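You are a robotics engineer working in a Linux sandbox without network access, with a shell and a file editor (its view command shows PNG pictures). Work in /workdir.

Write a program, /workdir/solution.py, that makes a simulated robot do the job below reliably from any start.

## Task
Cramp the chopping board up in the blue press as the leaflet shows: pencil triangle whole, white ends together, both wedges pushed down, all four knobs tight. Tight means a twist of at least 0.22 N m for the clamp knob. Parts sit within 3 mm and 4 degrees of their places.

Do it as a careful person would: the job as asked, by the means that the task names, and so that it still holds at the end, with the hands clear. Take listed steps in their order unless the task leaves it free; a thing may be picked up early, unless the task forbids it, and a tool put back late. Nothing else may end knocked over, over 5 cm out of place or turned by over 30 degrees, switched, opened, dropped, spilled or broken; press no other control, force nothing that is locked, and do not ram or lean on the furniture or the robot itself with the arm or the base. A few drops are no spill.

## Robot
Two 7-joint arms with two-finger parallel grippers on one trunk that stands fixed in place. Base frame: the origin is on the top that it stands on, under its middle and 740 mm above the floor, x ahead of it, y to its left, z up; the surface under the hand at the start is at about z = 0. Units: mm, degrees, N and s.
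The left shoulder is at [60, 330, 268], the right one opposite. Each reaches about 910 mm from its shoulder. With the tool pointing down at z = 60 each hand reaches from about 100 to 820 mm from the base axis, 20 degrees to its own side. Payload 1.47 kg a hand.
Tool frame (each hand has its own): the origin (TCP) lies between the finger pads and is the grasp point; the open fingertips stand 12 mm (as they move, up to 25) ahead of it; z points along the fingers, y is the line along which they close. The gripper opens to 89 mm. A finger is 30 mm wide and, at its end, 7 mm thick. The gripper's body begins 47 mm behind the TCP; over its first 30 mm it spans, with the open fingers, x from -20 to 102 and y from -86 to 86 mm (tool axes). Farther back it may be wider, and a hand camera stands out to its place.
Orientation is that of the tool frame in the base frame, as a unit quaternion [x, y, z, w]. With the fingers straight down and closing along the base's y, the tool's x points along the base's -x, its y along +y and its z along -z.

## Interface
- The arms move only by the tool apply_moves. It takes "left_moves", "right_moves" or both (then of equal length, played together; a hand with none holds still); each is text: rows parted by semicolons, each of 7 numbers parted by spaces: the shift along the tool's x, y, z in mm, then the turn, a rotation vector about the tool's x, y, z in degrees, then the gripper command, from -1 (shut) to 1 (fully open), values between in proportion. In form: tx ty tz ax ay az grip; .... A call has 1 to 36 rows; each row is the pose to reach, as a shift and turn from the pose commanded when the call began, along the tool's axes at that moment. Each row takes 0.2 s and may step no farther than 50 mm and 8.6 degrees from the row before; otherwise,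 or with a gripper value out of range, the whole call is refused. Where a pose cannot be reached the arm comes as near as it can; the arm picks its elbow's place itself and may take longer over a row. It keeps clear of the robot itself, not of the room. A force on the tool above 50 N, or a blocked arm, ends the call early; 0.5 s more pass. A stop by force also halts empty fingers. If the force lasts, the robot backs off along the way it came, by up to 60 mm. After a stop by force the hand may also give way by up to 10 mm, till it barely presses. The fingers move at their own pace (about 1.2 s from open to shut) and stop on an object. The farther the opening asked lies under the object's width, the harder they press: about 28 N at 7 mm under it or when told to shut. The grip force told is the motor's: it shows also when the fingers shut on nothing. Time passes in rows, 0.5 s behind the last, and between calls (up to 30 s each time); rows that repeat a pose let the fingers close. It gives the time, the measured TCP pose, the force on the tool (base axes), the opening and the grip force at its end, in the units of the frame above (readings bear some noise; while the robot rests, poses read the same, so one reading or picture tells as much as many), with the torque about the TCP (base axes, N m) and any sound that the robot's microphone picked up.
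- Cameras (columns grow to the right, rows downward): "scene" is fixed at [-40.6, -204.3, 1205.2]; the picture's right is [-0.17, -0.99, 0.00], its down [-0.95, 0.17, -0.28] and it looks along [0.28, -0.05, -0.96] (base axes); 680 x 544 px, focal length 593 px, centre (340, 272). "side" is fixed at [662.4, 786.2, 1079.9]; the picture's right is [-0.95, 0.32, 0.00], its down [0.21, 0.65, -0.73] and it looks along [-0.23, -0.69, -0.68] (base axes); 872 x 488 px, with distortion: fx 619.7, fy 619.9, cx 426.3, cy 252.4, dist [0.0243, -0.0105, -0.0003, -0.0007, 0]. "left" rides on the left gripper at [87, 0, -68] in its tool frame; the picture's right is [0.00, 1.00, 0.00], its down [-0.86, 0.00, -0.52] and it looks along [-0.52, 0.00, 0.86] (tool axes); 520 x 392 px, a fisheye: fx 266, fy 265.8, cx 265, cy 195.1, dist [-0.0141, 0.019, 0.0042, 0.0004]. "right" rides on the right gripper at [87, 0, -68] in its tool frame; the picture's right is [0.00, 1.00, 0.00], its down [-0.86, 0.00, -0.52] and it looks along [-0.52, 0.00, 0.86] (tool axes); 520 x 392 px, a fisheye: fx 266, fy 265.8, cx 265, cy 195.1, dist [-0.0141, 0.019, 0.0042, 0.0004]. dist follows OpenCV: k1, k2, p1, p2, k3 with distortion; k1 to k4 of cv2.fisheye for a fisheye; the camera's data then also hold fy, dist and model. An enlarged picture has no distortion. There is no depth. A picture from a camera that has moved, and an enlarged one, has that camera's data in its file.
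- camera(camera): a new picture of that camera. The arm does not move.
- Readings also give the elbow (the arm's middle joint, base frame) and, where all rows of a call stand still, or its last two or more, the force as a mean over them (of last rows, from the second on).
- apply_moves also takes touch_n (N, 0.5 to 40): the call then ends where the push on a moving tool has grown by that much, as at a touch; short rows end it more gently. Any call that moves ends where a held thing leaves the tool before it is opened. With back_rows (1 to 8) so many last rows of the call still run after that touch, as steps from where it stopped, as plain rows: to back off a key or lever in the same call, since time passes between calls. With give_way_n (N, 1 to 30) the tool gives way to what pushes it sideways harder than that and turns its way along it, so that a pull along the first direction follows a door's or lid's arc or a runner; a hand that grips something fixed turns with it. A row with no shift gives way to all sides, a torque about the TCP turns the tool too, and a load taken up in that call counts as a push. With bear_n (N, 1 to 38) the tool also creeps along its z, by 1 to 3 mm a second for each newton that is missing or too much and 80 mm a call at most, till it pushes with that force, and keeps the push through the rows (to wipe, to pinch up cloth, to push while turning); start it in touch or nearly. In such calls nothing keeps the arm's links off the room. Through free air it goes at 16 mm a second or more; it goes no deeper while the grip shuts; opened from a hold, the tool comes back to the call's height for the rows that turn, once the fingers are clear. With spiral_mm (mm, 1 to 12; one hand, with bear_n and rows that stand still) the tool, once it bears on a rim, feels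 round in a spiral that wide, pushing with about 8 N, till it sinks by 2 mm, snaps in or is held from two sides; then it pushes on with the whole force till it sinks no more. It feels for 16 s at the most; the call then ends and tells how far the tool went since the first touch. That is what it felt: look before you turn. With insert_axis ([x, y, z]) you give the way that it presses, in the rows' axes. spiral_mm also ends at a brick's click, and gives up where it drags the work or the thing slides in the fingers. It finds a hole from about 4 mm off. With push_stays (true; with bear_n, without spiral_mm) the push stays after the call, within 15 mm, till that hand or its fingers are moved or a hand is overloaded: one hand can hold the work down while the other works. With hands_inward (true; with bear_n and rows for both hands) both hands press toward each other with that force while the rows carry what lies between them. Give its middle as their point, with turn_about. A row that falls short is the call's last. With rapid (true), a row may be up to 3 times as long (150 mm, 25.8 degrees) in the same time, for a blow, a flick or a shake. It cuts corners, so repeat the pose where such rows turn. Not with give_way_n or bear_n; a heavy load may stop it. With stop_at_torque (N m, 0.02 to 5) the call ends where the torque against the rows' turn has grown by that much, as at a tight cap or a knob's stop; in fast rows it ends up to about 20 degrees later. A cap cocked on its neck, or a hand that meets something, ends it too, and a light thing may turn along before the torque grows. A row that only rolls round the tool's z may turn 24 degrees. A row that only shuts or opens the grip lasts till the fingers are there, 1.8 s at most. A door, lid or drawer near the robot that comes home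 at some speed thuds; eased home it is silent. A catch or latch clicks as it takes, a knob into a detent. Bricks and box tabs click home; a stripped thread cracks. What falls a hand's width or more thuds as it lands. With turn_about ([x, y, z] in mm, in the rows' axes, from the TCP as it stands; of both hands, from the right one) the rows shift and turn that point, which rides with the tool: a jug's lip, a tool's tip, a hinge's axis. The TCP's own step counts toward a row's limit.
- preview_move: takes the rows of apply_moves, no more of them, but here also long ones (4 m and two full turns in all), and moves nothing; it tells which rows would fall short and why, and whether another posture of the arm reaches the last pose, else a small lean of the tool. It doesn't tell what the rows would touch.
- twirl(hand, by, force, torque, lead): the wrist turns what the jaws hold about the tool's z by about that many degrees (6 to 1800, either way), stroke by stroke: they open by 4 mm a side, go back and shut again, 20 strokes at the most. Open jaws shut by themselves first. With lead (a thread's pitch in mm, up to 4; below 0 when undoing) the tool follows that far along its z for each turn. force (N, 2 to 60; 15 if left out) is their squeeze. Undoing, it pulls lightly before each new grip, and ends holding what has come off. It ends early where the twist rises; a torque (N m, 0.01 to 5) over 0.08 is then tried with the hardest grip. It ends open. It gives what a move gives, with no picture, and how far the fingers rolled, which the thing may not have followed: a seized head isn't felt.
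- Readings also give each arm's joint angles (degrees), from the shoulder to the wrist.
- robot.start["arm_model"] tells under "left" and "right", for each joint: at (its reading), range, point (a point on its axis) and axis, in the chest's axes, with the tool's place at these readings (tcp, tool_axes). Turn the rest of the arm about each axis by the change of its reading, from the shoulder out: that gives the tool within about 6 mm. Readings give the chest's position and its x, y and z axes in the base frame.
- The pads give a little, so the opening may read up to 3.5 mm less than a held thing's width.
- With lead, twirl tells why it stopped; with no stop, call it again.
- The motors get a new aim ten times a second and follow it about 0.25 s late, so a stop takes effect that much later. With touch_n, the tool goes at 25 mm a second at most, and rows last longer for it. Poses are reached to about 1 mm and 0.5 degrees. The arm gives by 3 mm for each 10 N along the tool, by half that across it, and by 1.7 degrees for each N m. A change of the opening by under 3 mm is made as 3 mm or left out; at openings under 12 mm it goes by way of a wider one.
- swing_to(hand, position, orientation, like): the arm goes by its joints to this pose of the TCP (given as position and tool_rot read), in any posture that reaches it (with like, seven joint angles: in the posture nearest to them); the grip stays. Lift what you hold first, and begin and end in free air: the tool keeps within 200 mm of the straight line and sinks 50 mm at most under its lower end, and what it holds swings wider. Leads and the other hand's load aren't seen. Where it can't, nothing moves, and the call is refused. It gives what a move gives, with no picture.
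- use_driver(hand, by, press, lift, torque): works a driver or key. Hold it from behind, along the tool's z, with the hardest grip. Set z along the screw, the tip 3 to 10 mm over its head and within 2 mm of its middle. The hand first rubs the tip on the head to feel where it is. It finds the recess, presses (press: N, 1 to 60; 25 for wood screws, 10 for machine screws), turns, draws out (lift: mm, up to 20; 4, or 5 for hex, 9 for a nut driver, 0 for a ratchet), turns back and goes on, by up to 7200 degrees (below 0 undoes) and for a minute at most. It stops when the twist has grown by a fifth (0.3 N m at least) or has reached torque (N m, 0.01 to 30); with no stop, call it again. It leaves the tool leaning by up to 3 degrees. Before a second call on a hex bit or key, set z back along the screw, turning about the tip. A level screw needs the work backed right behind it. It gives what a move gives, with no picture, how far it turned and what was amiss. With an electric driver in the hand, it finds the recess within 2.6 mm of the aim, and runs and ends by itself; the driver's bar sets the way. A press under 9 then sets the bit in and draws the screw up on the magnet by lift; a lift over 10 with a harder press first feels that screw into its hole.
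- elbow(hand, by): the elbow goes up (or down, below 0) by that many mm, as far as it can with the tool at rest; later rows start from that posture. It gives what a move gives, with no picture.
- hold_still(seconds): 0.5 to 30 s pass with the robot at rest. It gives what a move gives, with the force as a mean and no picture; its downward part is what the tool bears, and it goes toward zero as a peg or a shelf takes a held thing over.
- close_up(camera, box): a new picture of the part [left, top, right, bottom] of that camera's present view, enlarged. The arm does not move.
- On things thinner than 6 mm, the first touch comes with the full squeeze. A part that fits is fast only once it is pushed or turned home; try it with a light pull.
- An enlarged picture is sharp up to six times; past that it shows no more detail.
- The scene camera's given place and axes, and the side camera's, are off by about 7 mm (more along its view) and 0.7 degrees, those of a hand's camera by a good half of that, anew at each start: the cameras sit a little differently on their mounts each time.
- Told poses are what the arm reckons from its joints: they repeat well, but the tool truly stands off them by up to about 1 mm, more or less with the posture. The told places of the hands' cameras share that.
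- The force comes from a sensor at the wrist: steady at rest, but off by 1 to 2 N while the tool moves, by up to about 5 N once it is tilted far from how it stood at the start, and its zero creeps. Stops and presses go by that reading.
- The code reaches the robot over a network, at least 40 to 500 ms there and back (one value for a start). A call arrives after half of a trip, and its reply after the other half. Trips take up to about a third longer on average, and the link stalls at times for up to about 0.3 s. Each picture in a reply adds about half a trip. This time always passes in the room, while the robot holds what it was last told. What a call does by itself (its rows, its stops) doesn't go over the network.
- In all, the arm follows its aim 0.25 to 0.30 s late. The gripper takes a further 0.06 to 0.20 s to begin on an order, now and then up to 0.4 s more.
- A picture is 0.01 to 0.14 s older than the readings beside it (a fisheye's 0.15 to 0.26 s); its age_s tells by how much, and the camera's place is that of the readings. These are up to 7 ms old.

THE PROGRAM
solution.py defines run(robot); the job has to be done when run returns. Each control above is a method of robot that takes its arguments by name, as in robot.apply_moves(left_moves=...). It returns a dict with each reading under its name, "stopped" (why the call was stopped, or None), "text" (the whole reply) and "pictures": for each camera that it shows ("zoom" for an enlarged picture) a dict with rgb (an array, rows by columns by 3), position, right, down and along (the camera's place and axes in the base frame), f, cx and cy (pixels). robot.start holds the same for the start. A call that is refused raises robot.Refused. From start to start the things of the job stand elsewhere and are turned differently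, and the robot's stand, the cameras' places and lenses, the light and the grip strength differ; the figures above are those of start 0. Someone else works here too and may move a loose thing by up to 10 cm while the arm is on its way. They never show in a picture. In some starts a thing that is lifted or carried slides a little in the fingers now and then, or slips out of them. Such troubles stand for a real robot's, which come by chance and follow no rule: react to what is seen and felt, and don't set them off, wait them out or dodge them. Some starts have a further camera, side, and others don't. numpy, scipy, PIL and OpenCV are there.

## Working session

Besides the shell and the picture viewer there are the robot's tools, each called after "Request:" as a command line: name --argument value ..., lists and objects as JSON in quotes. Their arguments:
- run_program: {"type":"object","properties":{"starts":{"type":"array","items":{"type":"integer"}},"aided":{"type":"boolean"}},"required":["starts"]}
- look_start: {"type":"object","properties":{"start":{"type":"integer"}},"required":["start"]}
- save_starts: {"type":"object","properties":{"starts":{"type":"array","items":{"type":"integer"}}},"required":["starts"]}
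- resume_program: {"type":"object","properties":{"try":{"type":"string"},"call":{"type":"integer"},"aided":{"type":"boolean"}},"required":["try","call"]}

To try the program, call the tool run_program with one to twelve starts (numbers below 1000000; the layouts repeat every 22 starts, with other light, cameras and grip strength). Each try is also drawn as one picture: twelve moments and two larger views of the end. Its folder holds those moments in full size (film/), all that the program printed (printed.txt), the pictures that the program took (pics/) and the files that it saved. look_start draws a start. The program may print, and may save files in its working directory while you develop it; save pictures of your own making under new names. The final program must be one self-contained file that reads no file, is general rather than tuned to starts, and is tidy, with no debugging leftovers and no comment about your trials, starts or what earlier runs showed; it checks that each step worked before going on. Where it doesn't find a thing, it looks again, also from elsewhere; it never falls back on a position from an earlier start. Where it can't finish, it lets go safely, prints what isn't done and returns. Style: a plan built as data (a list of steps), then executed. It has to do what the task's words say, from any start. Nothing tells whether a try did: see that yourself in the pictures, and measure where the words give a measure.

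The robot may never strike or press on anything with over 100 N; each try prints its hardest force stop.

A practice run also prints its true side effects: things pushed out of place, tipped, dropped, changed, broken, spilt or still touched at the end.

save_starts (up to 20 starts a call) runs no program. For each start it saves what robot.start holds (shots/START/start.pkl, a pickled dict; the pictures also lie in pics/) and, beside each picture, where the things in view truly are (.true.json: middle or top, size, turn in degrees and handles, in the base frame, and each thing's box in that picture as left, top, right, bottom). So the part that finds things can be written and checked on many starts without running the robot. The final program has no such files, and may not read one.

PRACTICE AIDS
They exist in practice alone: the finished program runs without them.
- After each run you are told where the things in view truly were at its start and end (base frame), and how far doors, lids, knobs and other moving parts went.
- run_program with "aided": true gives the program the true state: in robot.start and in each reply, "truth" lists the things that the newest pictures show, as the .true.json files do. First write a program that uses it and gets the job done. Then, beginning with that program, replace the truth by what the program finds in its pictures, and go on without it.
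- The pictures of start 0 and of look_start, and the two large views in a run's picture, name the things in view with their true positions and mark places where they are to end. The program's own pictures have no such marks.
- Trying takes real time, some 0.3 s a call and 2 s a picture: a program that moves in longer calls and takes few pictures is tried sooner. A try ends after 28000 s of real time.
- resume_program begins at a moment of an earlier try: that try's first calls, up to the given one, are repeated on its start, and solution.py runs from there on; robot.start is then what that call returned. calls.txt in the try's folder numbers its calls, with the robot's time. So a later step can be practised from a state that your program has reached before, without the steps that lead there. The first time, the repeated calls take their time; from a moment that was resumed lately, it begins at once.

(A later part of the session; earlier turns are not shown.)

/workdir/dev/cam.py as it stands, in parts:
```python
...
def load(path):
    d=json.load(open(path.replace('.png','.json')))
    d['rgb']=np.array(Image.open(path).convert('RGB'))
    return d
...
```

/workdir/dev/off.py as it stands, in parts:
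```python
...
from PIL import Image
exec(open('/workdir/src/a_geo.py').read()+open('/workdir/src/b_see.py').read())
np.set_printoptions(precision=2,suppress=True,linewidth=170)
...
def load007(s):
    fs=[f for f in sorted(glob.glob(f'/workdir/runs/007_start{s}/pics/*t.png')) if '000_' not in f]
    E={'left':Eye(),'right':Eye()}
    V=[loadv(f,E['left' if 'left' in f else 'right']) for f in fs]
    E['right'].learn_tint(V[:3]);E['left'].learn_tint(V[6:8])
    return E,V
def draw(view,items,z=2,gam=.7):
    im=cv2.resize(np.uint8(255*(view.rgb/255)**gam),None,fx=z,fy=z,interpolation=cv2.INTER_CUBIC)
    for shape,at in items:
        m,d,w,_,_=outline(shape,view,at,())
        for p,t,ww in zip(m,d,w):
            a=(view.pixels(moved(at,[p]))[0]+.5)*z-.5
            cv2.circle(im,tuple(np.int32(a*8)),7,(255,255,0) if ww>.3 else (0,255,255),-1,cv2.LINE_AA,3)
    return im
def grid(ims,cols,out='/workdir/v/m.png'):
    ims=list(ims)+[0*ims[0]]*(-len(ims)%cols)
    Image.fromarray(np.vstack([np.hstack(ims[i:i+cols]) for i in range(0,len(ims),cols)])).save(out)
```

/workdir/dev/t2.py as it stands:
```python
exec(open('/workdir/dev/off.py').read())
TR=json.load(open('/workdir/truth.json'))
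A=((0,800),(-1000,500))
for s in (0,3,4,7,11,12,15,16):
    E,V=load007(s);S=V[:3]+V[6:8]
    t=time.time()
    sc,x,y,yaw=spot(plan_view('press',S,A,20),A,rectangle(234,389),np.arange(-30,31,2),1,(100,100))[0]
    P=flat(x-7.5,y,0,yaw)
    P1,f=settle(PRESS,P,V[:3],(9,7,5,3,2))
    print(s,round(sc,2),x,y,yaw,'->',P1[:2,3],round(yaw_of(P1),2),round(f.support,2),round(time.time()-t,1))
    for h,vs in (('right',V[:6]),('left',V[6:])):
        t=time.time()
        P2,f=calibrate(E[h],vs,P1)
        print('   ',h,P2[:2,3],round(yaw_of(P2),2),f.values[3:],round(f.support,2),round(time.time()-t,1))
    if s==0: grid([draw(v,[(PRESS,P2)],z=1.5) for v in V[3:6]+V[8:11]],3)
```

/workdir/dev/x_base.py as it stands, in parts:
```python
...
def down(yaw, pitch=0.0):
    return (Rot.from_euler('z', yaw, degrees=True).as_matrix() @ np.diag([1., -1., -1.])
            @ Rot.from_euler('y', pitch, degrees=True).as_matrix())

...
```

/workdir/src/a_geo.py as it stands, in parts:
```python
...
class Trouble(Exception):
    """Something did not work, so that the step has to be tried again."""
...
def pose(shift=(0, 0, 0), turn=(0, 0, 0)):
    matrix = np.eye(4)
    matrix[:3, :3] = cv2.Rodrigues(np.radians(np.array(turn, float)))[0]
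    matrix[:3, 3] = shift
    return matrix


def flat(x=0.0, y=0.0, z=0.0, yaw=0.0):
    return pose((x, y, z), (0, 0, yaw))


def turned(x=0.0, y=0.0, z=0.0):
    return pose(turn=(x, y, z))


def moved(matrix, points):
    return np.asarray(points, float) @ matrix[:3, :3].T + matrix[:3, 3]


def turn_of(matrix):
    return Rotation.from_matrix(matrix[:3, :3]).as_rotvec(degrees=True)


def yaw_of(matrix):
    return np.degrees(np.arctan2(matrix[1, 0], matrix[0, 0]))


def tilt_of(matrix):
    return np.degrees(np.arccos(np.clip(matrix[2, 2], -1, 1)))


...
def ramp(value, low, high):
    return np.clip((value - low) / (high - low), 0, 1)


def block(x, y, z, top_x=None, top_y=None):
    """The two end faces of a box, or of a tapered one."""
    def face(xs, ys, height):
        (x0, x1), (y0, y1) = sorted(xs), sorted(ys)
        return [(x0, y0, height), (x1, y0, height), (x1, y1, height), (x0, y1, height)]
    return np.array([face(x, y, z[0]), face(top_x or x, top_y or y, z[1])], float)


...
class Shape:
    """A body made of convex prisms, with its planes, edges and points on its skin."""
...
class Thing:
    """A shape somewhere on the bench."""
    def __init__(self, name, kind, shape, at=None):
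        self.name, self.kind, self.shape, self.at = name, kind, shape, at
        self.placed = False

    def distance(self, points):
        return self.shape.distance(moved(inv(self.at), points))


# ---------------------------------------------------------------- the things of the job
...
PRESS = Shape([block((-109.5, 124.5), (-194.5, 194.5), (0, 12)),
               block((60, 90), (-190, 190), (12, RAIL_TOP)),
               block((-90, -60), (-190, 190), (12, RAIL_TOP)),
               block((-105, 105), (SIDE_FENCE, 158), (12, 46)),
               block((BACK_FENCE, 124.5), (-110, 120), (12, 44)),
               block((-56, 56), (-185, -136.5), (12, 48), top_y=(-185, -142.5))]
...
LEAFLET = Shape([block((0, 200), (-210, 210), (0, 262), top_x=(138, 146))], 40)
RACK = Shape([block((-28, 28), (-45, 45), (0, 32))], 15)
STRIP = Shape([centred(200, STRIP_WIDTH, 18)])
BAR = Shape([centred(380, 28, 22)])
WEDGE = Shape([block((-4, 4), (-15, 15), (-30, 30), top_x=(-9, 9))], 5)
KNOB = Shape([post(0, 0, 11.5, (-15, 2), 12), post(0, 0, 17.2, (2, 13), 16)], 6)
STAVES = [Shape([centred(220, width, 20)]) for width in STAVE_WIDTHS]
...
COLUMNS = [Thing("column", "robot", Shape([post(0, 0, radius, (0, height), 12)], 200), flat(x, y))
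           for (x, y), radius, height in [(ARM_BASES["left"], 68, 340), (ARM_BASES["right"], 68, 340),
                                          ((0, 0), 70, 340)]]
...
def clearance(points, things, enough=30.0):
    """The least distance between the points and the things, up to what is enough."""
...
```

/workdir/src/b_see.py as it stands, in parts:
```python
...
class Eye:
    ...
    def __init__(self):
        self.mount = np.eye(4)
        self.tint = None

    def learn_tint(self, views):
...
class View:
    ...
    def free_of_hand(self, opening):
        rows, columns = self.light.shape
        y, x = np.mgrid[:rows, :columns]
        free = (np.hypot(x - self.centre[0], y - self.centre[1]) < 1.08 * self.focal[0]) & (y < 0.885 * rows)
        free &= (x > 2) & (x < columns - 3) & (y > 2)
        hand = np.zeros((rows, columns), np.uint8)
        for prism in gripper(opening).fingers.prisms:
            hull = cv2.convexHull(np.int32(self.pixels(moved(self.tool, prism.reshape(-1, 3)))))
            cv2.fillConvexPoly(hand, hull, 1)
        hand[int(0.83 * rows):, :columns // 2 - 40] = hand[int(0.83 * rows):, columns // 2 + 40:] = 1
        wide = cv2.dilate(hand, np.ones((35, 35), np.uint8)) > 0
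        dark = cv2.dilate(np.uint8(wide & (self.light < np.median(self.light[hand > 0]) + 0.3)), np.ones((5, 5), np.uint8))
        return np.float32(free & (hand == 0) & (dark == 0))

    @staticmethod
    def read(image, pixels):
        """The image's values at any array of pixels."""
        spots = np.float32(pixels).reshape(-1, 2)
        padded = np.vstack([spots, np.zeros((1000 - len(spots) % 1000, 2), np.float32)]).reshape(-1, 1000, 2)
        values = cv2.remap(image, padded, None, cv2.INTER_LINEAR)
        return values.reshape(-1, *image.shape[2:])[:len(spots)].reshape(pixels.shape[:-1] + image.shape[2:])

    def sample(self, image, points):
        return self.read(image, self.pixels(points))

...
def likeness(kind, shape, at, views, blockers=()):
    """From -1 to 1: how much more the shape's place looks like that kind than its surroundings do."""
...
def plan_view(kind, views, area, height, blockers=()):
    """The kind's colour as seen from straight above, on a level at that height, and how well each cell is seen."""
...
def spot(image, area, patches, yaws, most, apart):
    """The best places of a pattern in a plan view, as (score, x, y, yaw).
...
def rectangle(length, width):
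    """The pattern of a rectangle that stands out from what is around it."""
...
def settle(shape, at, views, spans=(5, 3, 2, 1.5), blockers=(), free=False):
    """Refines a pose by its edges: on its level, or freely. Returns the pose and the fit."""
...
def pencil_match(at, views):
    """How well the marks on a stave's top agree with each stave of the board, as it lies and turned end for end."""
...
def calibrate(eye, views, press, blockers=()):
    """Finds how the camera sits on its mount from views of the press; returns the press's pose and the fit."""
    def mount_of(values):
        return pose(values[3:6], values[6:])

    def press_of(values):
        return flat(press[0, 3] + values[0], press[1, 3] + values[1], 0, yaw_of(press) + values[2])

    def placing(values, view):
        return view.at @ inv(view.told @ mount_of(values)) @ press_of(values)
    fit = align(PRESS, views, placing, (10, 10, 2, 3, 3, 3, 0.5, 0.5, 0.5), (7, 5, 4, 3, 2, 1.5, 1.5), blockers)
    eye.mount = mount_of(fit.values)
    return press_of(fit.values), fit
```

```bash
cd /workdir
(python3 dev/t3.py 3 4 7 > /tmp/a.txt &  python3 dev/t3.py 11 15 16 > /tmp/b.txt; wait); cat /tmp/a.txt /tmp/b.txt | python3 -c "
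import sys,re
for l in sys.stdin:
    m=re.search(r'like(-?[\d.]+) sup([\d.]+)',l)
    if not m:
        if 'START' in l: print(l,end='')
        continue
    sc=float(m[1])*float(m[2])
    e=re.search(r'err \[\s*(\S+)\s+(\S+)\s*\]',l)
    if ('FALSE' in l and sc>.4) or ('FALSE' not in l and (sc<.72 or 'BAD' in l or abs(float(e[1]))>2 or abs(float(e[2]))>2)): print(l,end='')
"; grep -c err /tmp/a.txt /tmp/b.txt
```

```text
START 3
  wedge spot0.47 like0.82 sup0.84 seen1.00 [670. -51.] err [0.2 1.1] 2.0 
START 4
  knob spot0.72 like0.88 sup0.79 seen1.00 [ 337. -669.] err [-0.2  1.7]  
START 7
START 11
START 15
  stave spot0.92 like0.98 sup0.98 seen1.00 [ 346. -454.] err [0.  2.2] 0.2 W38 pm38 true38 dirok [1.19 0.41 0.25]
  strip spot0.89 like0.98 sup0.96 seen1.00 [ 541. -321.] err [-0.9  2.5] 0.1 
  bar spot0.83 like0.94 sup0.86 seen1.00 [413. 284.] err [4.3 0.7] 0.0 
  wedge spot0.71 like0.94 sup0.90 seen1.00 [ 538. -151.] err [-0.5  2.3] 0.3 
  knob spot0.71 like0.87 sup0.86 seen1.00 [ 573. -492.] err [0.4 2.4]  
START 16
  wedge spot0.02 like-0.01 sup0.39 seen1.00 [587.  48.] err [-25.2  13. ] -64.6 
/tmp/a.txt:48
/tmp/b.txt:49
```

```bash
cd /workdir; cat >> dev/off.py <<'EOF'
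def cal007(s):
    A=((0,800),(-1000,500))
    E,V=load007(s);S=V[:3]+V[6:8]
    sc,x,y,yaw=spot(plan_view('press',S,A,20),A,rectangle(234,389),np.arange(-30,31,2),1,(100,100))[0]
    P1,f=settle(PRESS,flat(x-7.5,y,0,yaw),V[:3],(9,7,5,3,2))
    for h,vs in (('right',V[:6]),('left',V[6:])): P2,f=calibrate(E[h],vs,P1)
    return E,V,P2
def ortho(v,c,h,half=70,k=3):
    x,y=np.meshgrid(np.arange(half,-half,-1/k),np.arange(half,-half,-1/k),indexing='ij')
    im=v.sample(v.rgb,np.stack([x+c[0],y+c[1],0*x+h],-1))
    im=np.uint8(255*(im/max(im.max(),1))**.6)
    for g in range(0,2*half+1,10):
        im[min(g*k,len(im)-1),:6]=255;im[:6,min(g*k,len(im)-1)]=255
    im[half*k,:14]=255;im[:14,half*k]=255
    return im
EOF
cat > dev/t4.py <<'EOF'
exec(open('/workdir/dev/off.py').read())
ims=[]
for s in (0,12):
    E,V,P=cal007(s);c=P[:2,3]+(178,290)
    ims+=[ortho(V[k],c,28) for k in (2,6,7,10)]
grid(ims,4)
EOF
python3 dev/t4.py
```

```text
(no output)
```

View /workdir/v/m.png

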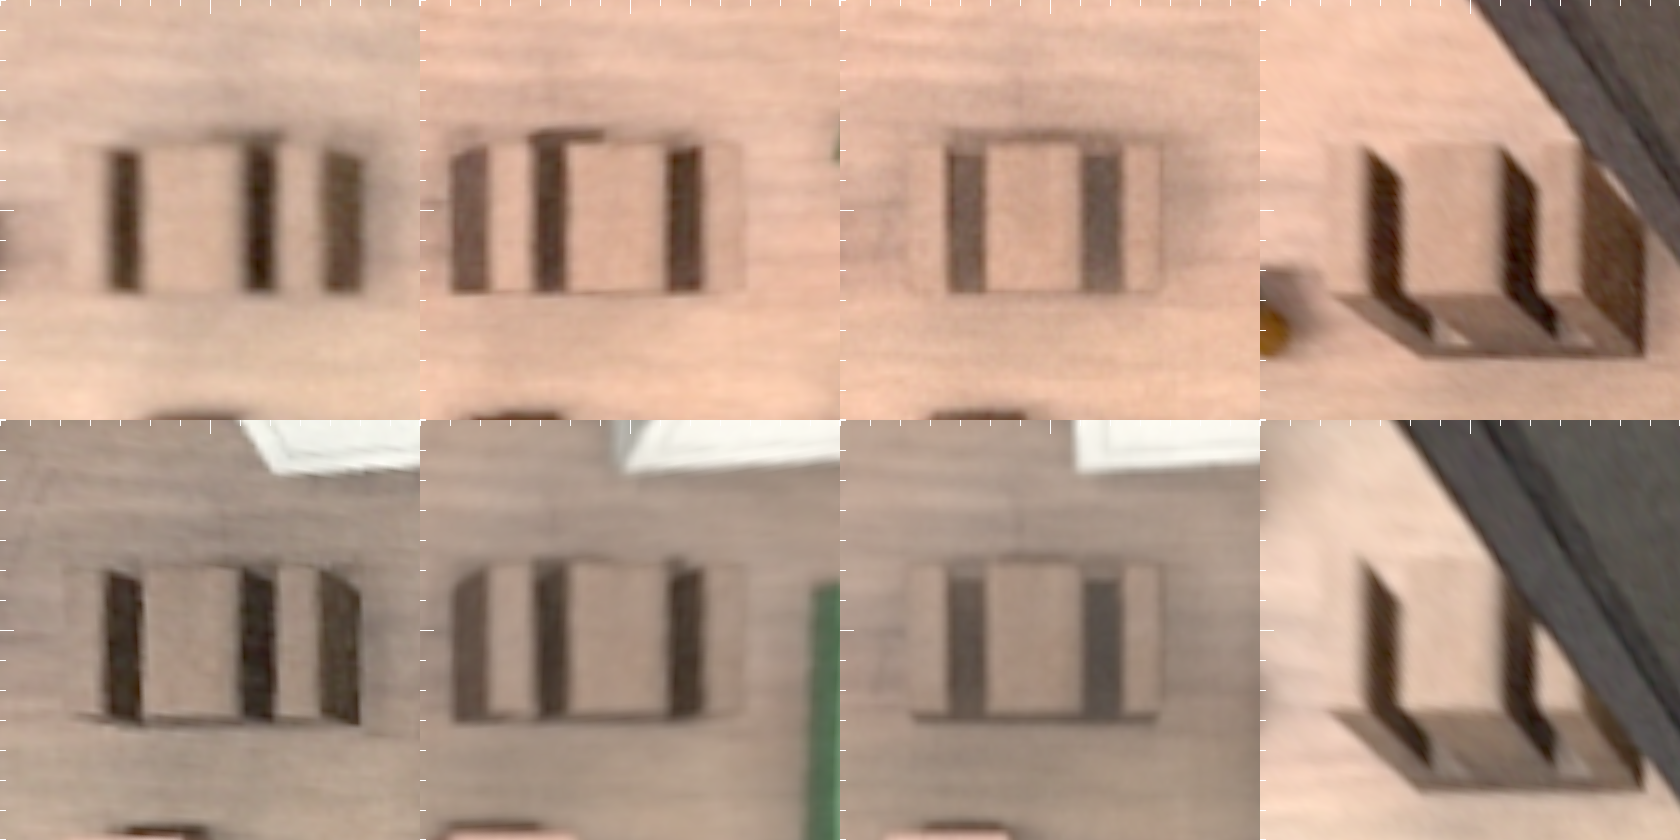

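```bash
cd /workdir; python3 - <<'EOF'
import pickle,json,numpy as np
s=pickle.load(open('shots/0/start.pkl','rb'))
print([k for k in s]); print(json.dumps(s['arm_model']['right'],default=lambda a:a.tolist()))
print({k:v for k,v in s['pictures']['right'].items() if k!='rgb'})
T=json.load(open('truth.json'))
for n in ['marked stave','green packing strip','clamping bar','red wedge','clamp knob']:
    r=sorted((round(np.hypot(q['centre'][0]-60,q['centre'][1]+330)),int(k)) for k in T for q in T[k] if q['name']==n)
    print(n,len(r),r[:4],r[-10:])
print([len(T[k]) for k in T])
print([sorted(round(q['centre'][1]) for q in T[k] if q['name']=='clamping bar') for k in T])
EOF
grep -n "roll\|bear\|\[" runs/012_start0/printed.txt | sed -n 18,40p | cut -c1-330
```

```text
['stopped', 'text', 'time', 'left_position', 'left_tool_rot', 'left_force', 'left_moment', 'left_gripper_width', 'left_grasp_force', 'left_joint angles', 'left_elbow', 'right_position', 'right_tool_rot', 'right_force', 'right_moment', 'right_gripper_width', 'right_grasp_force', 'right_joint angles', 'right_elbow', 'chest position', 'chest axes', 'pictures', 'arm_model']
{"at": [-87.79, -15.24, -0.91, 120.43, -0.25, 74.81, 91.41], "range": [[-175.0, 175.0], [-116.0, 118.0], [-175.0, 175.0], [-3.0, 181.0], [-175.0, 175.0], [-95.0, 178.0], [-175.0, 175.0]], "point": [[60.0, -330.0, 0.0], [60.0, -330.0, 0.0], [57.0, -253.0, 282.7], [58.2, -303.7, 296.5], [66.4, -654.4, 281.5], [66.4, -654.4, 281.5], [68.2, -730.4, 184.5]], "axis": [[0.0, 0.0, 1.0], [0.9993, 0.0385, 0.0], [-0.0101, 0.2627, 0.9648], [0.9997, 0.0232, 0.0042], [0.0235, -0.9648, -0.2621], [0.9997, 0.0244, -0.0001], [-0.0001, 0.0001, -1.0]], "slides": [false, false, false, false, false, false, false], "tcp": [68.2, -730.4, 34.7], "tool_axes": [[-1.0, 0.0002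, 0.0001], [0.0002, 1.0, 0.0001], [-0.0001, 0.0001, -1.0]]}
{'position': array([ -18.5, -731.2,  370.6]), 'right': array([-0.001 ,  1.    , -0.0015]), 'down': array([0.8556, 0.0015, 0.5176]), 'along': array([ 5.176e-01, -8.000e-04, -8.556e-01]), 'f': 266.0, 'cx': 265.0, 'cy': 195.1, 'fy': 265.8, 'dist': array([-0.0141,  0.019 ,  0.0042,  0.0004]), 'model': 'fisheye', 'age_s': 0.243}
marked stave 120 [(222, 0), (224, 16), (225, 11), (226, 12)] [(542, 1), (547, 19), (567, 16), (568, 3), (574, 14), (579, 15), (580, 6), (601, 7), (619, 16), (670, 12)]
green packing strip 40 [(203, 8), (368, 8), (370, 5), (371, 11)] [(482, 15), (484, 16), (491, 19), (492, 13), (493, 14), (494, 6), (502, 17), (503, 1), (508, 18), (550, 14)]
clamping bar 40 [(389, 15), (460, 1), (475, 9), (476, 12)] [(667, 5), (675, 3), (697, 7), (700, 19), (705, 15), (706, 18), (722, 7), (734, 10), (751, 14), (791, 16)]
red wedge 40 [(467, 8), (470, 3), (473, 7), (486, 16)] [(674, 14), (679, 17), (692, 9), (695, 6), (696, 12), (700, 11), (701, 4), (702, 1), (734, 14), (760, 12)]
clamp knob 80 [(352, 11), (365, 16), (398, 14), (400, 5)] [(674, 9), (680, 1), (689, 14), (692, 3), (695, 15), (701, 18), (713, 2), (722, 16), (734, 5), (746, 6)]
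[16, 16, 16, 16, 16, 16, 16, 16, 16, 16, 16, 16, 16, 16, 16, 16, 16, 16, 16, 16]
[[-821, 191], [-727, 257], [-737, 205], [-768, 272], [-790, 194], [-753, 250], [-731, 192], [-812, 274], [-754, 193], [-754, 192], [-759, 293], [-773, 195], [-723, 206], [-742, 191], [-683, 320], [-688, 283], [-680, 296], [-744, 187], [-743, 277], [-736, 273]]
18:grip t=353.5 right p=[ 424.6 -747.2   41.9] err=[0. 0. 0.] rot=[0. 0. 0.] f=[-0.1 -0.1  0.5] m=[ 0.   -0.03 -0.01] w=34.6 gf=27.9 q=[  74.   -66.4 -105.1  102.9  -69.    71.2   35.1] stop=None pics=[]
19: t=355.1 right p=[ 424.8 -746.4  170.5] err=[0. 0. 0.] rot=[0. 0. 0.] f=[-0.4  0.  -0.2] m=[-0.01 -0.08 -0.01] w=34.6 gf=27.6 q=[ 71.5 -58.  -93.5  98.1 -58.6  82.6  31.6] stop=None pics=[]
20: t=359.1 right p=[ 338.9 -443.2  169.5] err=[0. 0. 0.] rot=[0. 0. 0.] f=[-0.3 -0.2  0. ] m=[ 0.03 -0.05 -0.01] w=34.6 gf=28.2 q=[ 56.9 -77.8 -61.3 148.4 -59.   93.7 -60.6] stop=None pics=[]
21: t=360.5 right p=[ 339.5 -443.   129.8] err=[0. 0. 0.] rot=[0. 0. 0.] f=[-0.2  0.3  0. ] m=[-0.04 -0.04 -0.01] w=34.6 gf=28.0 q=[ 56.4 -78.7 -68.1 151.8 -65.6  90.3 -59.6] stop=None pics=[]
22: t=361.7 right p=[ 340.2 -442.4  126.6] err=[0. 0. 0.] rot=[0. 0. 0.] f=[-0.3  0.3  0.5] m=[-0.03  0.06  0.01] w=34.6 gf=28.1 q=[ 56.6 -78.5 -68.7 151.9 -66.   89.9 -59.5] stop=stopped in row 3 (right hand): the force on the tool changed by as much as was asked; the commanded pose now lies on the row's line, as far along as t
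23:    ["right joints allow a turn about the tool's z of: [330.0, -120.0]", "stopped in row 3 (right hand): the force on the tool changed by as much as was asked; the commanded pose now lies on the row's line, as far along as the tool got"]
24: t=363.2 right p=[ 340.1 -442.6  126.6] err=[0. 0. 0.] rot=[0. 0. 0.] f=[0.5 2.8 2.8] m=[ 0.06  0.26 -0.04] w=34.6 gf=28.3 q=[ 56.2 -78.7 -68.8 152.  -65.9  89.7 -59.5] stop=None pics=[]
25:    ["right joints allow a turn about the tool's z of: [330.0, -120.0]"]
26:roll 72 t 367.2 yaw 17.9 [ 339.3 -442.2  126.4] [-3.9  3.   4.1] [-0.03 -0.03  0.03] 34.6 None []
27:roll 72 t 369.7 yaw -54.2 [ 339.4 -441.6  126. ] [-1.8  5.9  5. ] [0.08 0.22 0.03] 34.6 None []
28:roll 72 t 372.1 yaw -126.3 [ 339.9 -441.7  125.7] [-0.2  5.5  3.2] [ 0.27 -0.04  0.01] 34.6 None []
29:grip t=373.8 right p=[ 339.9 -441.7  125.7] err=[0. 0. 0.] rot=[0. 0. 0.] f=[-0.2 -0.2  0.3] m=[ 0.03 -0.04 -0.01] w=45.1 gf=0.0 q=[ 23.  -34.6 -46.8 157.6 -31.2  51.6 128.5] stop=None pics=[]
30:roll -216 t 376.1 yaw 90.1 [ 339.8 -443.6  125. ] [-0.4  0.2  0.1] [-0.03 -0.06 -0.01] 45.1 None []
31: t=377.0 right p=[ 340.1 -443.5  124.2] err=[0. 0. 0.] rot=[0. 0. 0.] f=[-0.1  0.2 -0.1] m=[-0.04 -0.02 -0.01] w=45.1 gf=0.0 q=[ 52.2 -69.4 -68.6 152.9 -62.   81.  -62.7] stop=None pics=[]
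32:grip t=378.4 right p=[ 339.9 -443.6  124.2] err=[0. 0. 0.] rot=[0. 0. 0.] f=[-1.   0.   0.5] m=[-0.01 -0.02 -0.01] w=34.9 gf=27.4 q=[ 52.2 -69.4 -68.6 152.9 -62.   81.  -62.7] stop=None pics=[]
33:roll 72 t 380.0 yaw 17.8 [ 338.7 -442.6  123.8] [-6.3  2.6  3.5] [0.1  0.09 0.02] 34.9 None []
34:roll 72 t 381.2 yaw -54.4 [ 339.2 -440.8  123.5] [-4.7  5.1  1. ] [ 0.27 -0.26  0.02] 34.9 None []
35:roll 72 t 382.4 yaw -126.4 [ 341.  -440.8  123.3] [2.1 7.2 0. ] [ 0.19 -0.27  0.02] 34.9 None []
36:grip t=384.0 right p=[ 341.  -440.7  123.3] err=[0. 0. 0.] rot=[0. 0. 0.] f=[-0.1 -0.3  0.2] m=[ 0.04 -0.02 -0.01] w=44.5 gf=0.0 q=[ 23.9 -33.8 -47.3 157.4 -31.3  51.5 129.3] stop=None pics=[]
37:roll -216 t 386.4 yaw 89.9 [ 340.4 -443.3  124.1] [-0.1  0.   0.3] [-0.01 -0.02 -0.02] 44.5 None []
38: t=387.2 right p=[ 340.3 -443.2  124. ] err=[0. 0. 0.] rot=[0. 0. 0.] f=[-0.4  0.1  0.3] m=[-0.02 -0.06 -0.01] w=44.5 gf=0.1 q=[ 52.6 -69.6 -68.9 152.6 -61.8  81.5 -62.9] stop=None pics=[]
39:grip t=388.6 right p=[ 340.2 -443.2  124. ] err=[0. 0. 0.] rot=[0. 0. 0.] f=[-0.5  0.2  0.5] m=[-0.05 -0.01  0.02] w=34.9 gf=27.9 q=[ 52.6 -69.6 -68.8 152.5 -61.8  81.5 -63. ] stop=None pics=[]
40:roll 72 t 389.8 yaw 17.8 [ 338.8 -442.6  123.6] [-3.   3.3  1.9] [ 0.04 -0.08  0.02] 34.9 None []
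```

```bash
cd /workdir
python3 - <<'EOF'
import re
p='/workdir/src/a_geo.py';s=open(p).read()
s=s.replace('''RACK = Shape([block((-28, 28), (-45, 45), (0, 32))], 15)
''','''SHEET = Shape([block((0, 2), (-210, 210), (0, 262), top_x=(139, 141))], 40)
RACK = Shape([block((-25, 25), ys, (0, 28)) for ys in ((-42, -28.5), (-16.5, 16.5), (28.5, 42))], 10)
''')
s=s.replace('''        self.name, self.kind, self.shape, self.at = name, kind, shape, at
        self.placed = False
''','''        self.name, self.kind, self.shape, self.at = name, kind, shape, at
        self.last_seen = self.place = None

    def lose(self):
        if self.at is not None:
            self.last_seen, self.at = self.at[:3, 3], None
''')
s=s.replace('''def tilt_of(matrix):''','''def level(matrix):
    """The upright frame that has the same origin and heading."""
    return flat(*matrix[:3, 3], yaw_of(matrix))


def raised(matrix, by):
    return flat(z=by) @ matrix


def between(first, last, share):
    way = inv(first) @ last
    return first @ pose(share * way[:3, 3], share * turn_of(way))


def tilt_of(matrix):''')
open(p,'w').write(s)
p='/workdir/src/b_see.py';s=open(p).read()
old=s[s.index("        wide = cv2.dilate(hand"):s.index("    @staticmethod")]
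s=s.replace(old,'''        margin = 9 if self.eye.calibrated else 29
        return np.float32(free & (cv2.dilate(hand, np.ones((margin, margin), np.uint8)) == 0))

''')
s=s.replace('''        self.mount = np.eye(4)
        self.tint = None
''','''        self.mount, self.calibrated, self.tint = np.eye(4), False, None
''')
s=s.replace('''    eye.mount = mount_of(fit.values)
''','''    eye.mount, eye.calibrated = mount_of(fit.values), True
''')
s=s.replace("(10, 10, 2, 3, 3, 3, 0.5, 0.5, 0.5)","(10, 10, 2, 4, 4, 6, 0.5, 0.5, 0.5)")
open(p,'w').write(s)
EOF
cat > src/c_bench.py <<'EOF'
# ---------------------------------------------------------------- the bench

WHOLE_AREA = ((0, 800), (-1000, 450))
GOOD_FIT = 0.52
ODD_RESTS = {"stave": [turned(x=180), turned(x=90)], "strip": [turned(x=90)], "bar": [turned(x=90)],
             "wedge": [turned(y=94.8), turned(y=90) @ turned(z=90), turned(x=180)],
             "knob": [turned(y=90), turned(y=72), turned(x=180)]}


def around(point, reach):
    return tuple((value - reach, value + reach) for value in point[:2])


class Bench:
    """Where the press, the leaflet, the rack and the parts are, as far as they have been seen."""

    def __init__(self):
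        self.press = Thing("press", "press", PRESS)
        self.leaflet = Thing("leaflet", "leaflet", LEAFLET)
        self.rack = Thing("rack", "rack", RACK)
        self.staves = [Thing(f"stave {k + 1}", "stave", shape) for k, shape in enumerate(STAVES)]
        self.parts = self.staves + [
            Thing(kind, kind, shape) for kind, shape, count in
            (("strip", STRIP, 2), ("wedge", WEDGE, 2), ("bar", BAR, 2), ("knob", KNOB, 4)) for _ in range(count)]
        self.border = None

    def things(self, without=None):
        return [thing for thing in [self.press, self.leaflet, self.rack] + COLUMNS + self.parts
                if thing.at is not None and thing is not without]

    def near(self, at, reach, without=None):
        return [thing for thing in self.things(without)
                if norm(thing.at[:2, 3] - at[:2, 3]) < reach + thing.shape.radius]

    def find_press(self, views):
        image = plan_view("press", views, WHOLE_AREA, 20)
        score, x, y, yaw = spot(image, WHOLE_AREA, rectangle(*PRESS.size[:2]), np.arange(-90, 90, 2), 1, (99, 99))[0]
        if score < 0.5:
            raise Trouble("the press is not in sight")
        self.press.at, _ = settle(PRESS, flat(x, y, 0, yaw) @ flat(-7.5), views, (9, 7, 5, 3, 2))

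    def find_leaflet(self, views):
        foot = [((3, 25), (-205, 205), 1.0), ((-25, -3), (-205, 205), -0.6),
                ((-5, 8), (220, 240), -0.2), ((-5, 8), (-240, -220), -0.2)]
        image = plan_view("leaflet", views, WHOLE_AREA, 0, [self.press])
        score, x, y, yaw = spot(image, WHOLE_AREA, foot, np.arange(-60, 61, 2), 1, (99, 99))[0]
        if score < 0.3:
            raise Trouble("the leaflet is not in sight")
        self.leaflet.at, _ = settle(SHEET, flat(x, y, 0, yaw), views, (9, 7, 5, 3, 2))

    def find_rack(self, views):
        slots = [((-24, 24), (side * 17.5, side * 27.5), 0.5) for side in (-1, 1)]
        teeth = [((-24, 24), (-15, 15), -0.5), ((-24, 24), (30, 41), -0.25), ((-24, 24), (-41, -30), -0.25)]
        pattern = [(xs, sorted(ys), weight) for xs, ys, weight in slots + teeth]
        image = plan_view("rack", views, WHOLE_AREA, 28, [self.press, self.leaflet])
        best = GOOD_FIT
        for score, x, y, yaw in spot(image, WHOLE_AREA, pattern, np.arange(0, 180, 10), 4, (30, 30)):
            at, fit = settle(RACK, flat(x, y, 0, yaw), views, (3, 2, 1.5))
            if score > 0.3 and fit.support > best:
                best, self.rack.at = fit.support, at

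    def judge(self, part, at, views, spans=(5, 3, 2, 1.5), free=False):
        """Fits the part near that pose; returns a score, the pose, and the share of it that is in sight."""
        blockers = self.near(at, part.shape.radius + 120, part)
        at, fit = settle(part.shape, at, views, spans, blockers, free)
        like = likeness(part.kind, part.shape, at, views, blockers)
        return fit.support * ramp(like or 0, 0, 0.8), at, fit.seen

    def fits_in(self, part, at):
        core = moved(at, 0.5 * part.shape.points)
        return clearance(core, self.near(at, part.shape.radius, part), 1) > 0

    def recognise(self, staves, at, views):
        """Tells by its pencil marks which of the staves lies there, and which way round."""
        at, _ = settle(STAVES[2], at, views, (5, 3))
        scores = pencil_match(at, views)
        k, way = np.unravel_index(scores.argmax(), scores.shape)
        stave = self.staves[k] if scores.max() > 0.65 and self.staves[k] in staves else None
        return stave, at @ flat(yaw=180 * way)

    def sightings(self, parts, views, area, rest, floor, free=False):
        """Places where one of these parts of a kind may be, resting so on that level, as (score, part, pose)."""
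        first = parts[0]
        corners = moved(rest, first.shape.corners)
        length, width, height = np.ptp(corners, axis=0)
        resting = raised(rest, floor - corners[:, 2].min())
        upright, long = tilt_of(rest) < 1, length > 100
        width = 40 if len(parts) > 1 and first.kind == "stave" else width + 2
        image = plan_view(first.kind, views, area, floor + (0.9 if long else 0.75) * height, [self.press, self.leaflet])
        peaks = spot(image, area, rectangle(max(length, 28), width), np.arange(0, 180, 3 if long else 30),
                     2 + sum(part.kind == first.kind for part in self.parts), (max(0.6 * length, 33), max(0.8 * width, 20)))
        turns = (0,) if long or (first.kind == "knob" and upright) else range(0, 180 if upright else 360, 45)
        found = []
        for (score, x, y, yaw), turn in itertools.product(peaks, turns):
            part, at = first, flat(x, y, 0, yaw + turn) @ resting
            if score < 0.25 or not self.fits_in(part, at):
                continue
            if first.kind == "stave" and upright:
                part, at = self.recognise(parts, at, views)
            if part:
                score, at, seen = self.judge(part, at, views, (7, 5, 3, 2, 1.5), free)
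                found.append((score * ramp(seen, 0.2, 0.6), part, at))
        return found

    def take_in(self, sightings, parts):
        for score, part, at in sorted(sightings, key=lambda sighting: -sighting[0]):
            missing = [other for other in parts if other.at is None and other.shape is part.shape]
            if score > GOOD_FIT and missing and self.fits_in(missing[0], at):
                missing[0].at = at

    def find_parts(self, parts, views, area):
        """Looks for those of the parts that are missing, standing on the bench as usual."""
        for kind in dict.fromkeys(part.kind for part in parts):
            missing = [part for part in parts if part.kind == kind and part.at is None]
            if missing:
                self.take_in(self.sightings(missing, views, area, np.eye(4), 0), missing)

    def refresh(self, view):
        """Follows the loose parts that this view shows well; one that is gone is sought nearby."""
        gone = []
        for part in self.parts:
            if part.at is not None and part.place is None and norm(part.at[:3, 3] - view.at[:3, 3]) < 400:
                score, at, seen = self.judge(part, part.at, [view])
                if seen > 0.75 and score > GOOD_FIT:
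                    part.at = at
                elif seen > 0.6 and score < 0.8 * GOOD_FIT:
                    gone.append(part)
        for part in gone:
            part.lose()
        for part in gone:
            self.find_parts([part], [view], around(part.last_seen, 130 + part.shape.radius))

    def mark_border(self):
        """Notes the part of the bench that the things take up: anywhere in it a part can be put down."""
        corners = [moved(thing.at, thing.shape.corners)[:, :2] for thing in self.parts + [self.press] if thing.at is not None]
        self.border = cv2.convexHull(np.float32(np.concatenate(corners)))

    def free_places(self, part, room):
        """Poses of the part on the bench with that much room around it, the nearest first."""
        points = np.stack(np.meshgrid(np.arange(*WHOLE_AREA[0], 25), np.arange(*WHOLE_AREA[1], 25)), -1).reshape(-1, 2)
        start = part.last_seen if part.at is None else part.at[:3, 3]
        for x, y in points[np.argsort(norm(points - start[:2], axis=1))]:
            if cv2.pointPolygonTest(self.border, (float(x), float(y)), True) > 25:
                for yaw in range(0, 360, 45):
                    at = flat(x, y, -part.shape.corners[:, 2].min(), yaw)
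                    inside = all(cv2.pointPolygonTest(self.border, (float(a), float(b)), False) > 0
                                 for a, b, _ in moved(at, part.shape.corners))
                    if inside and clearance(moved(at, part.shape.points), self.things(part), room) >= room:
                        yield at


EOF
cat > dev/t5.py <<'EOF'
exec(open('/workdir/dev/off.py').read())
TR=json.load(open('/workdir/truth.json'))
NM={'stave':'marked stave','strip':'green packing strip','bar':'clamping bar','wedge':'red wedge','knob':'clamp knob'}
ims=[]
for s in map(int,sys.argv[1:]):
    E,V=load007(s);S=V[:3]+V[6:8];B=Bench();t=time.time()
    B.find_press(S)
    for h,vs in (('right',V[:6]),('left',V[6:])): B.press.at,f=calibrate(E[h],vs,B.press.at)
    B.find_leaflet(S);B.find_rack(S);B.find_parts(B.parts,S,WHOLE_AREA)
    errs=[]
    for p in B.parts:
        if p.at is None: errs.append(p.name+' MISSING');continue
        errs.append(round(min(norm(p.at[:2,3]-q['centre'][:2]) for q in TR[str(s)] if q['name']==NM[p.kind]),1))
    print(s,round(time.time()-t),'leaf',B.leaflet.at[:2,3],round(yaw_of(B.leaflet.at)),'rack',None if B.rack.at is None else (B.rack.at-B.press.at)[:2,3],*errs)
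    v=V[2];im=draw(v,[(SHEET,B.leaflet.at)]+[(q.shape,q.at) for q in B.parts+[B.rack] if q.at is not None],z=1)
    ims.append(np.uint8(im*(.4+.6*v.free[...,None])+50*(1-v.free[...,None])*[0,0,1]))
grid(ims,4)
EOF
sed -i "s#open('/workdir/src/b_see.py').read())#open('/workdir/src/b_see.py').read()+open('/workdir/src/c_bench.py').read())#" dev/off.py
python3 dev/t5.py 0 3 4 7 11 12 15 16
```

```text
0 18 leaf [ 540.47 -248.68] -8 rack [174.89 295.29] 1.2 0.8 1.2 0.8 0.1 0.8 0.5 1.0 0.9 1.2 1.3 1.0 1.3 0.6 0.6 1.1
3 17 leaf [ 574.71 -317.13] -4 rack [174.7 295.8] 1.0 0.7 1.5 1.5 stave 5 MISSING 1.1 1.0 0.7 0.9 0.9 0.9 2.2 1.3 1.1 1.3 1.5
4 19 leaf [ 588.34 -253.83] 9 rack [175.93 296.49] 0.7 0.5 1.1 0.7 1.2 1.0 1.4 1.2 0.2 1.5 1.6 1.3 1.7 0.8 1.4 1.7
7 16 leaf [ 605.1  -205.05] 0 rack [175.71 295.47] 1.6 0.6 1.0 0.7 1.4 0.7 0.9 0.5 1.0 0.7 1.1 0.6 1.3 1.4 1.2 2.0
11 16 leaf [ 548.24 -234.42] -2 rack [175.68 295.81] 1.0 0.4 0.8 0.7 0.6 0.8 0.9 0.3 0.7 0.7 0.4 0.5 1.3 1.1 0.9 0.7
12 16 leaf [ 565.37 -198.25] 3 rack [174.42 295.9 ] 2.1 1.2 1.1 1.5 1.6 1.3 1.2 2.1 1.5 0.4 1.9 1.0 2.0 2.3 0.3 1.1
15 17 leaf [ 593.2 -140.4] 3 rack [173.9  296.71] 1.4 0.9 2.2 0.7 1.3 0.6 2.6 1.9 2.3 0.8 9.4 2.0 2.4 0.8 2.1 1.1
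16 16 leaf [ 599.68 -216.6 ] -6 rack [174.39 295.18] 0.4 1.0 0.1 1.3 1.1 1.1 0.7 1.0 0.4 0.5 1.2 0.6 0.4 0.2 1.4 0.5
```

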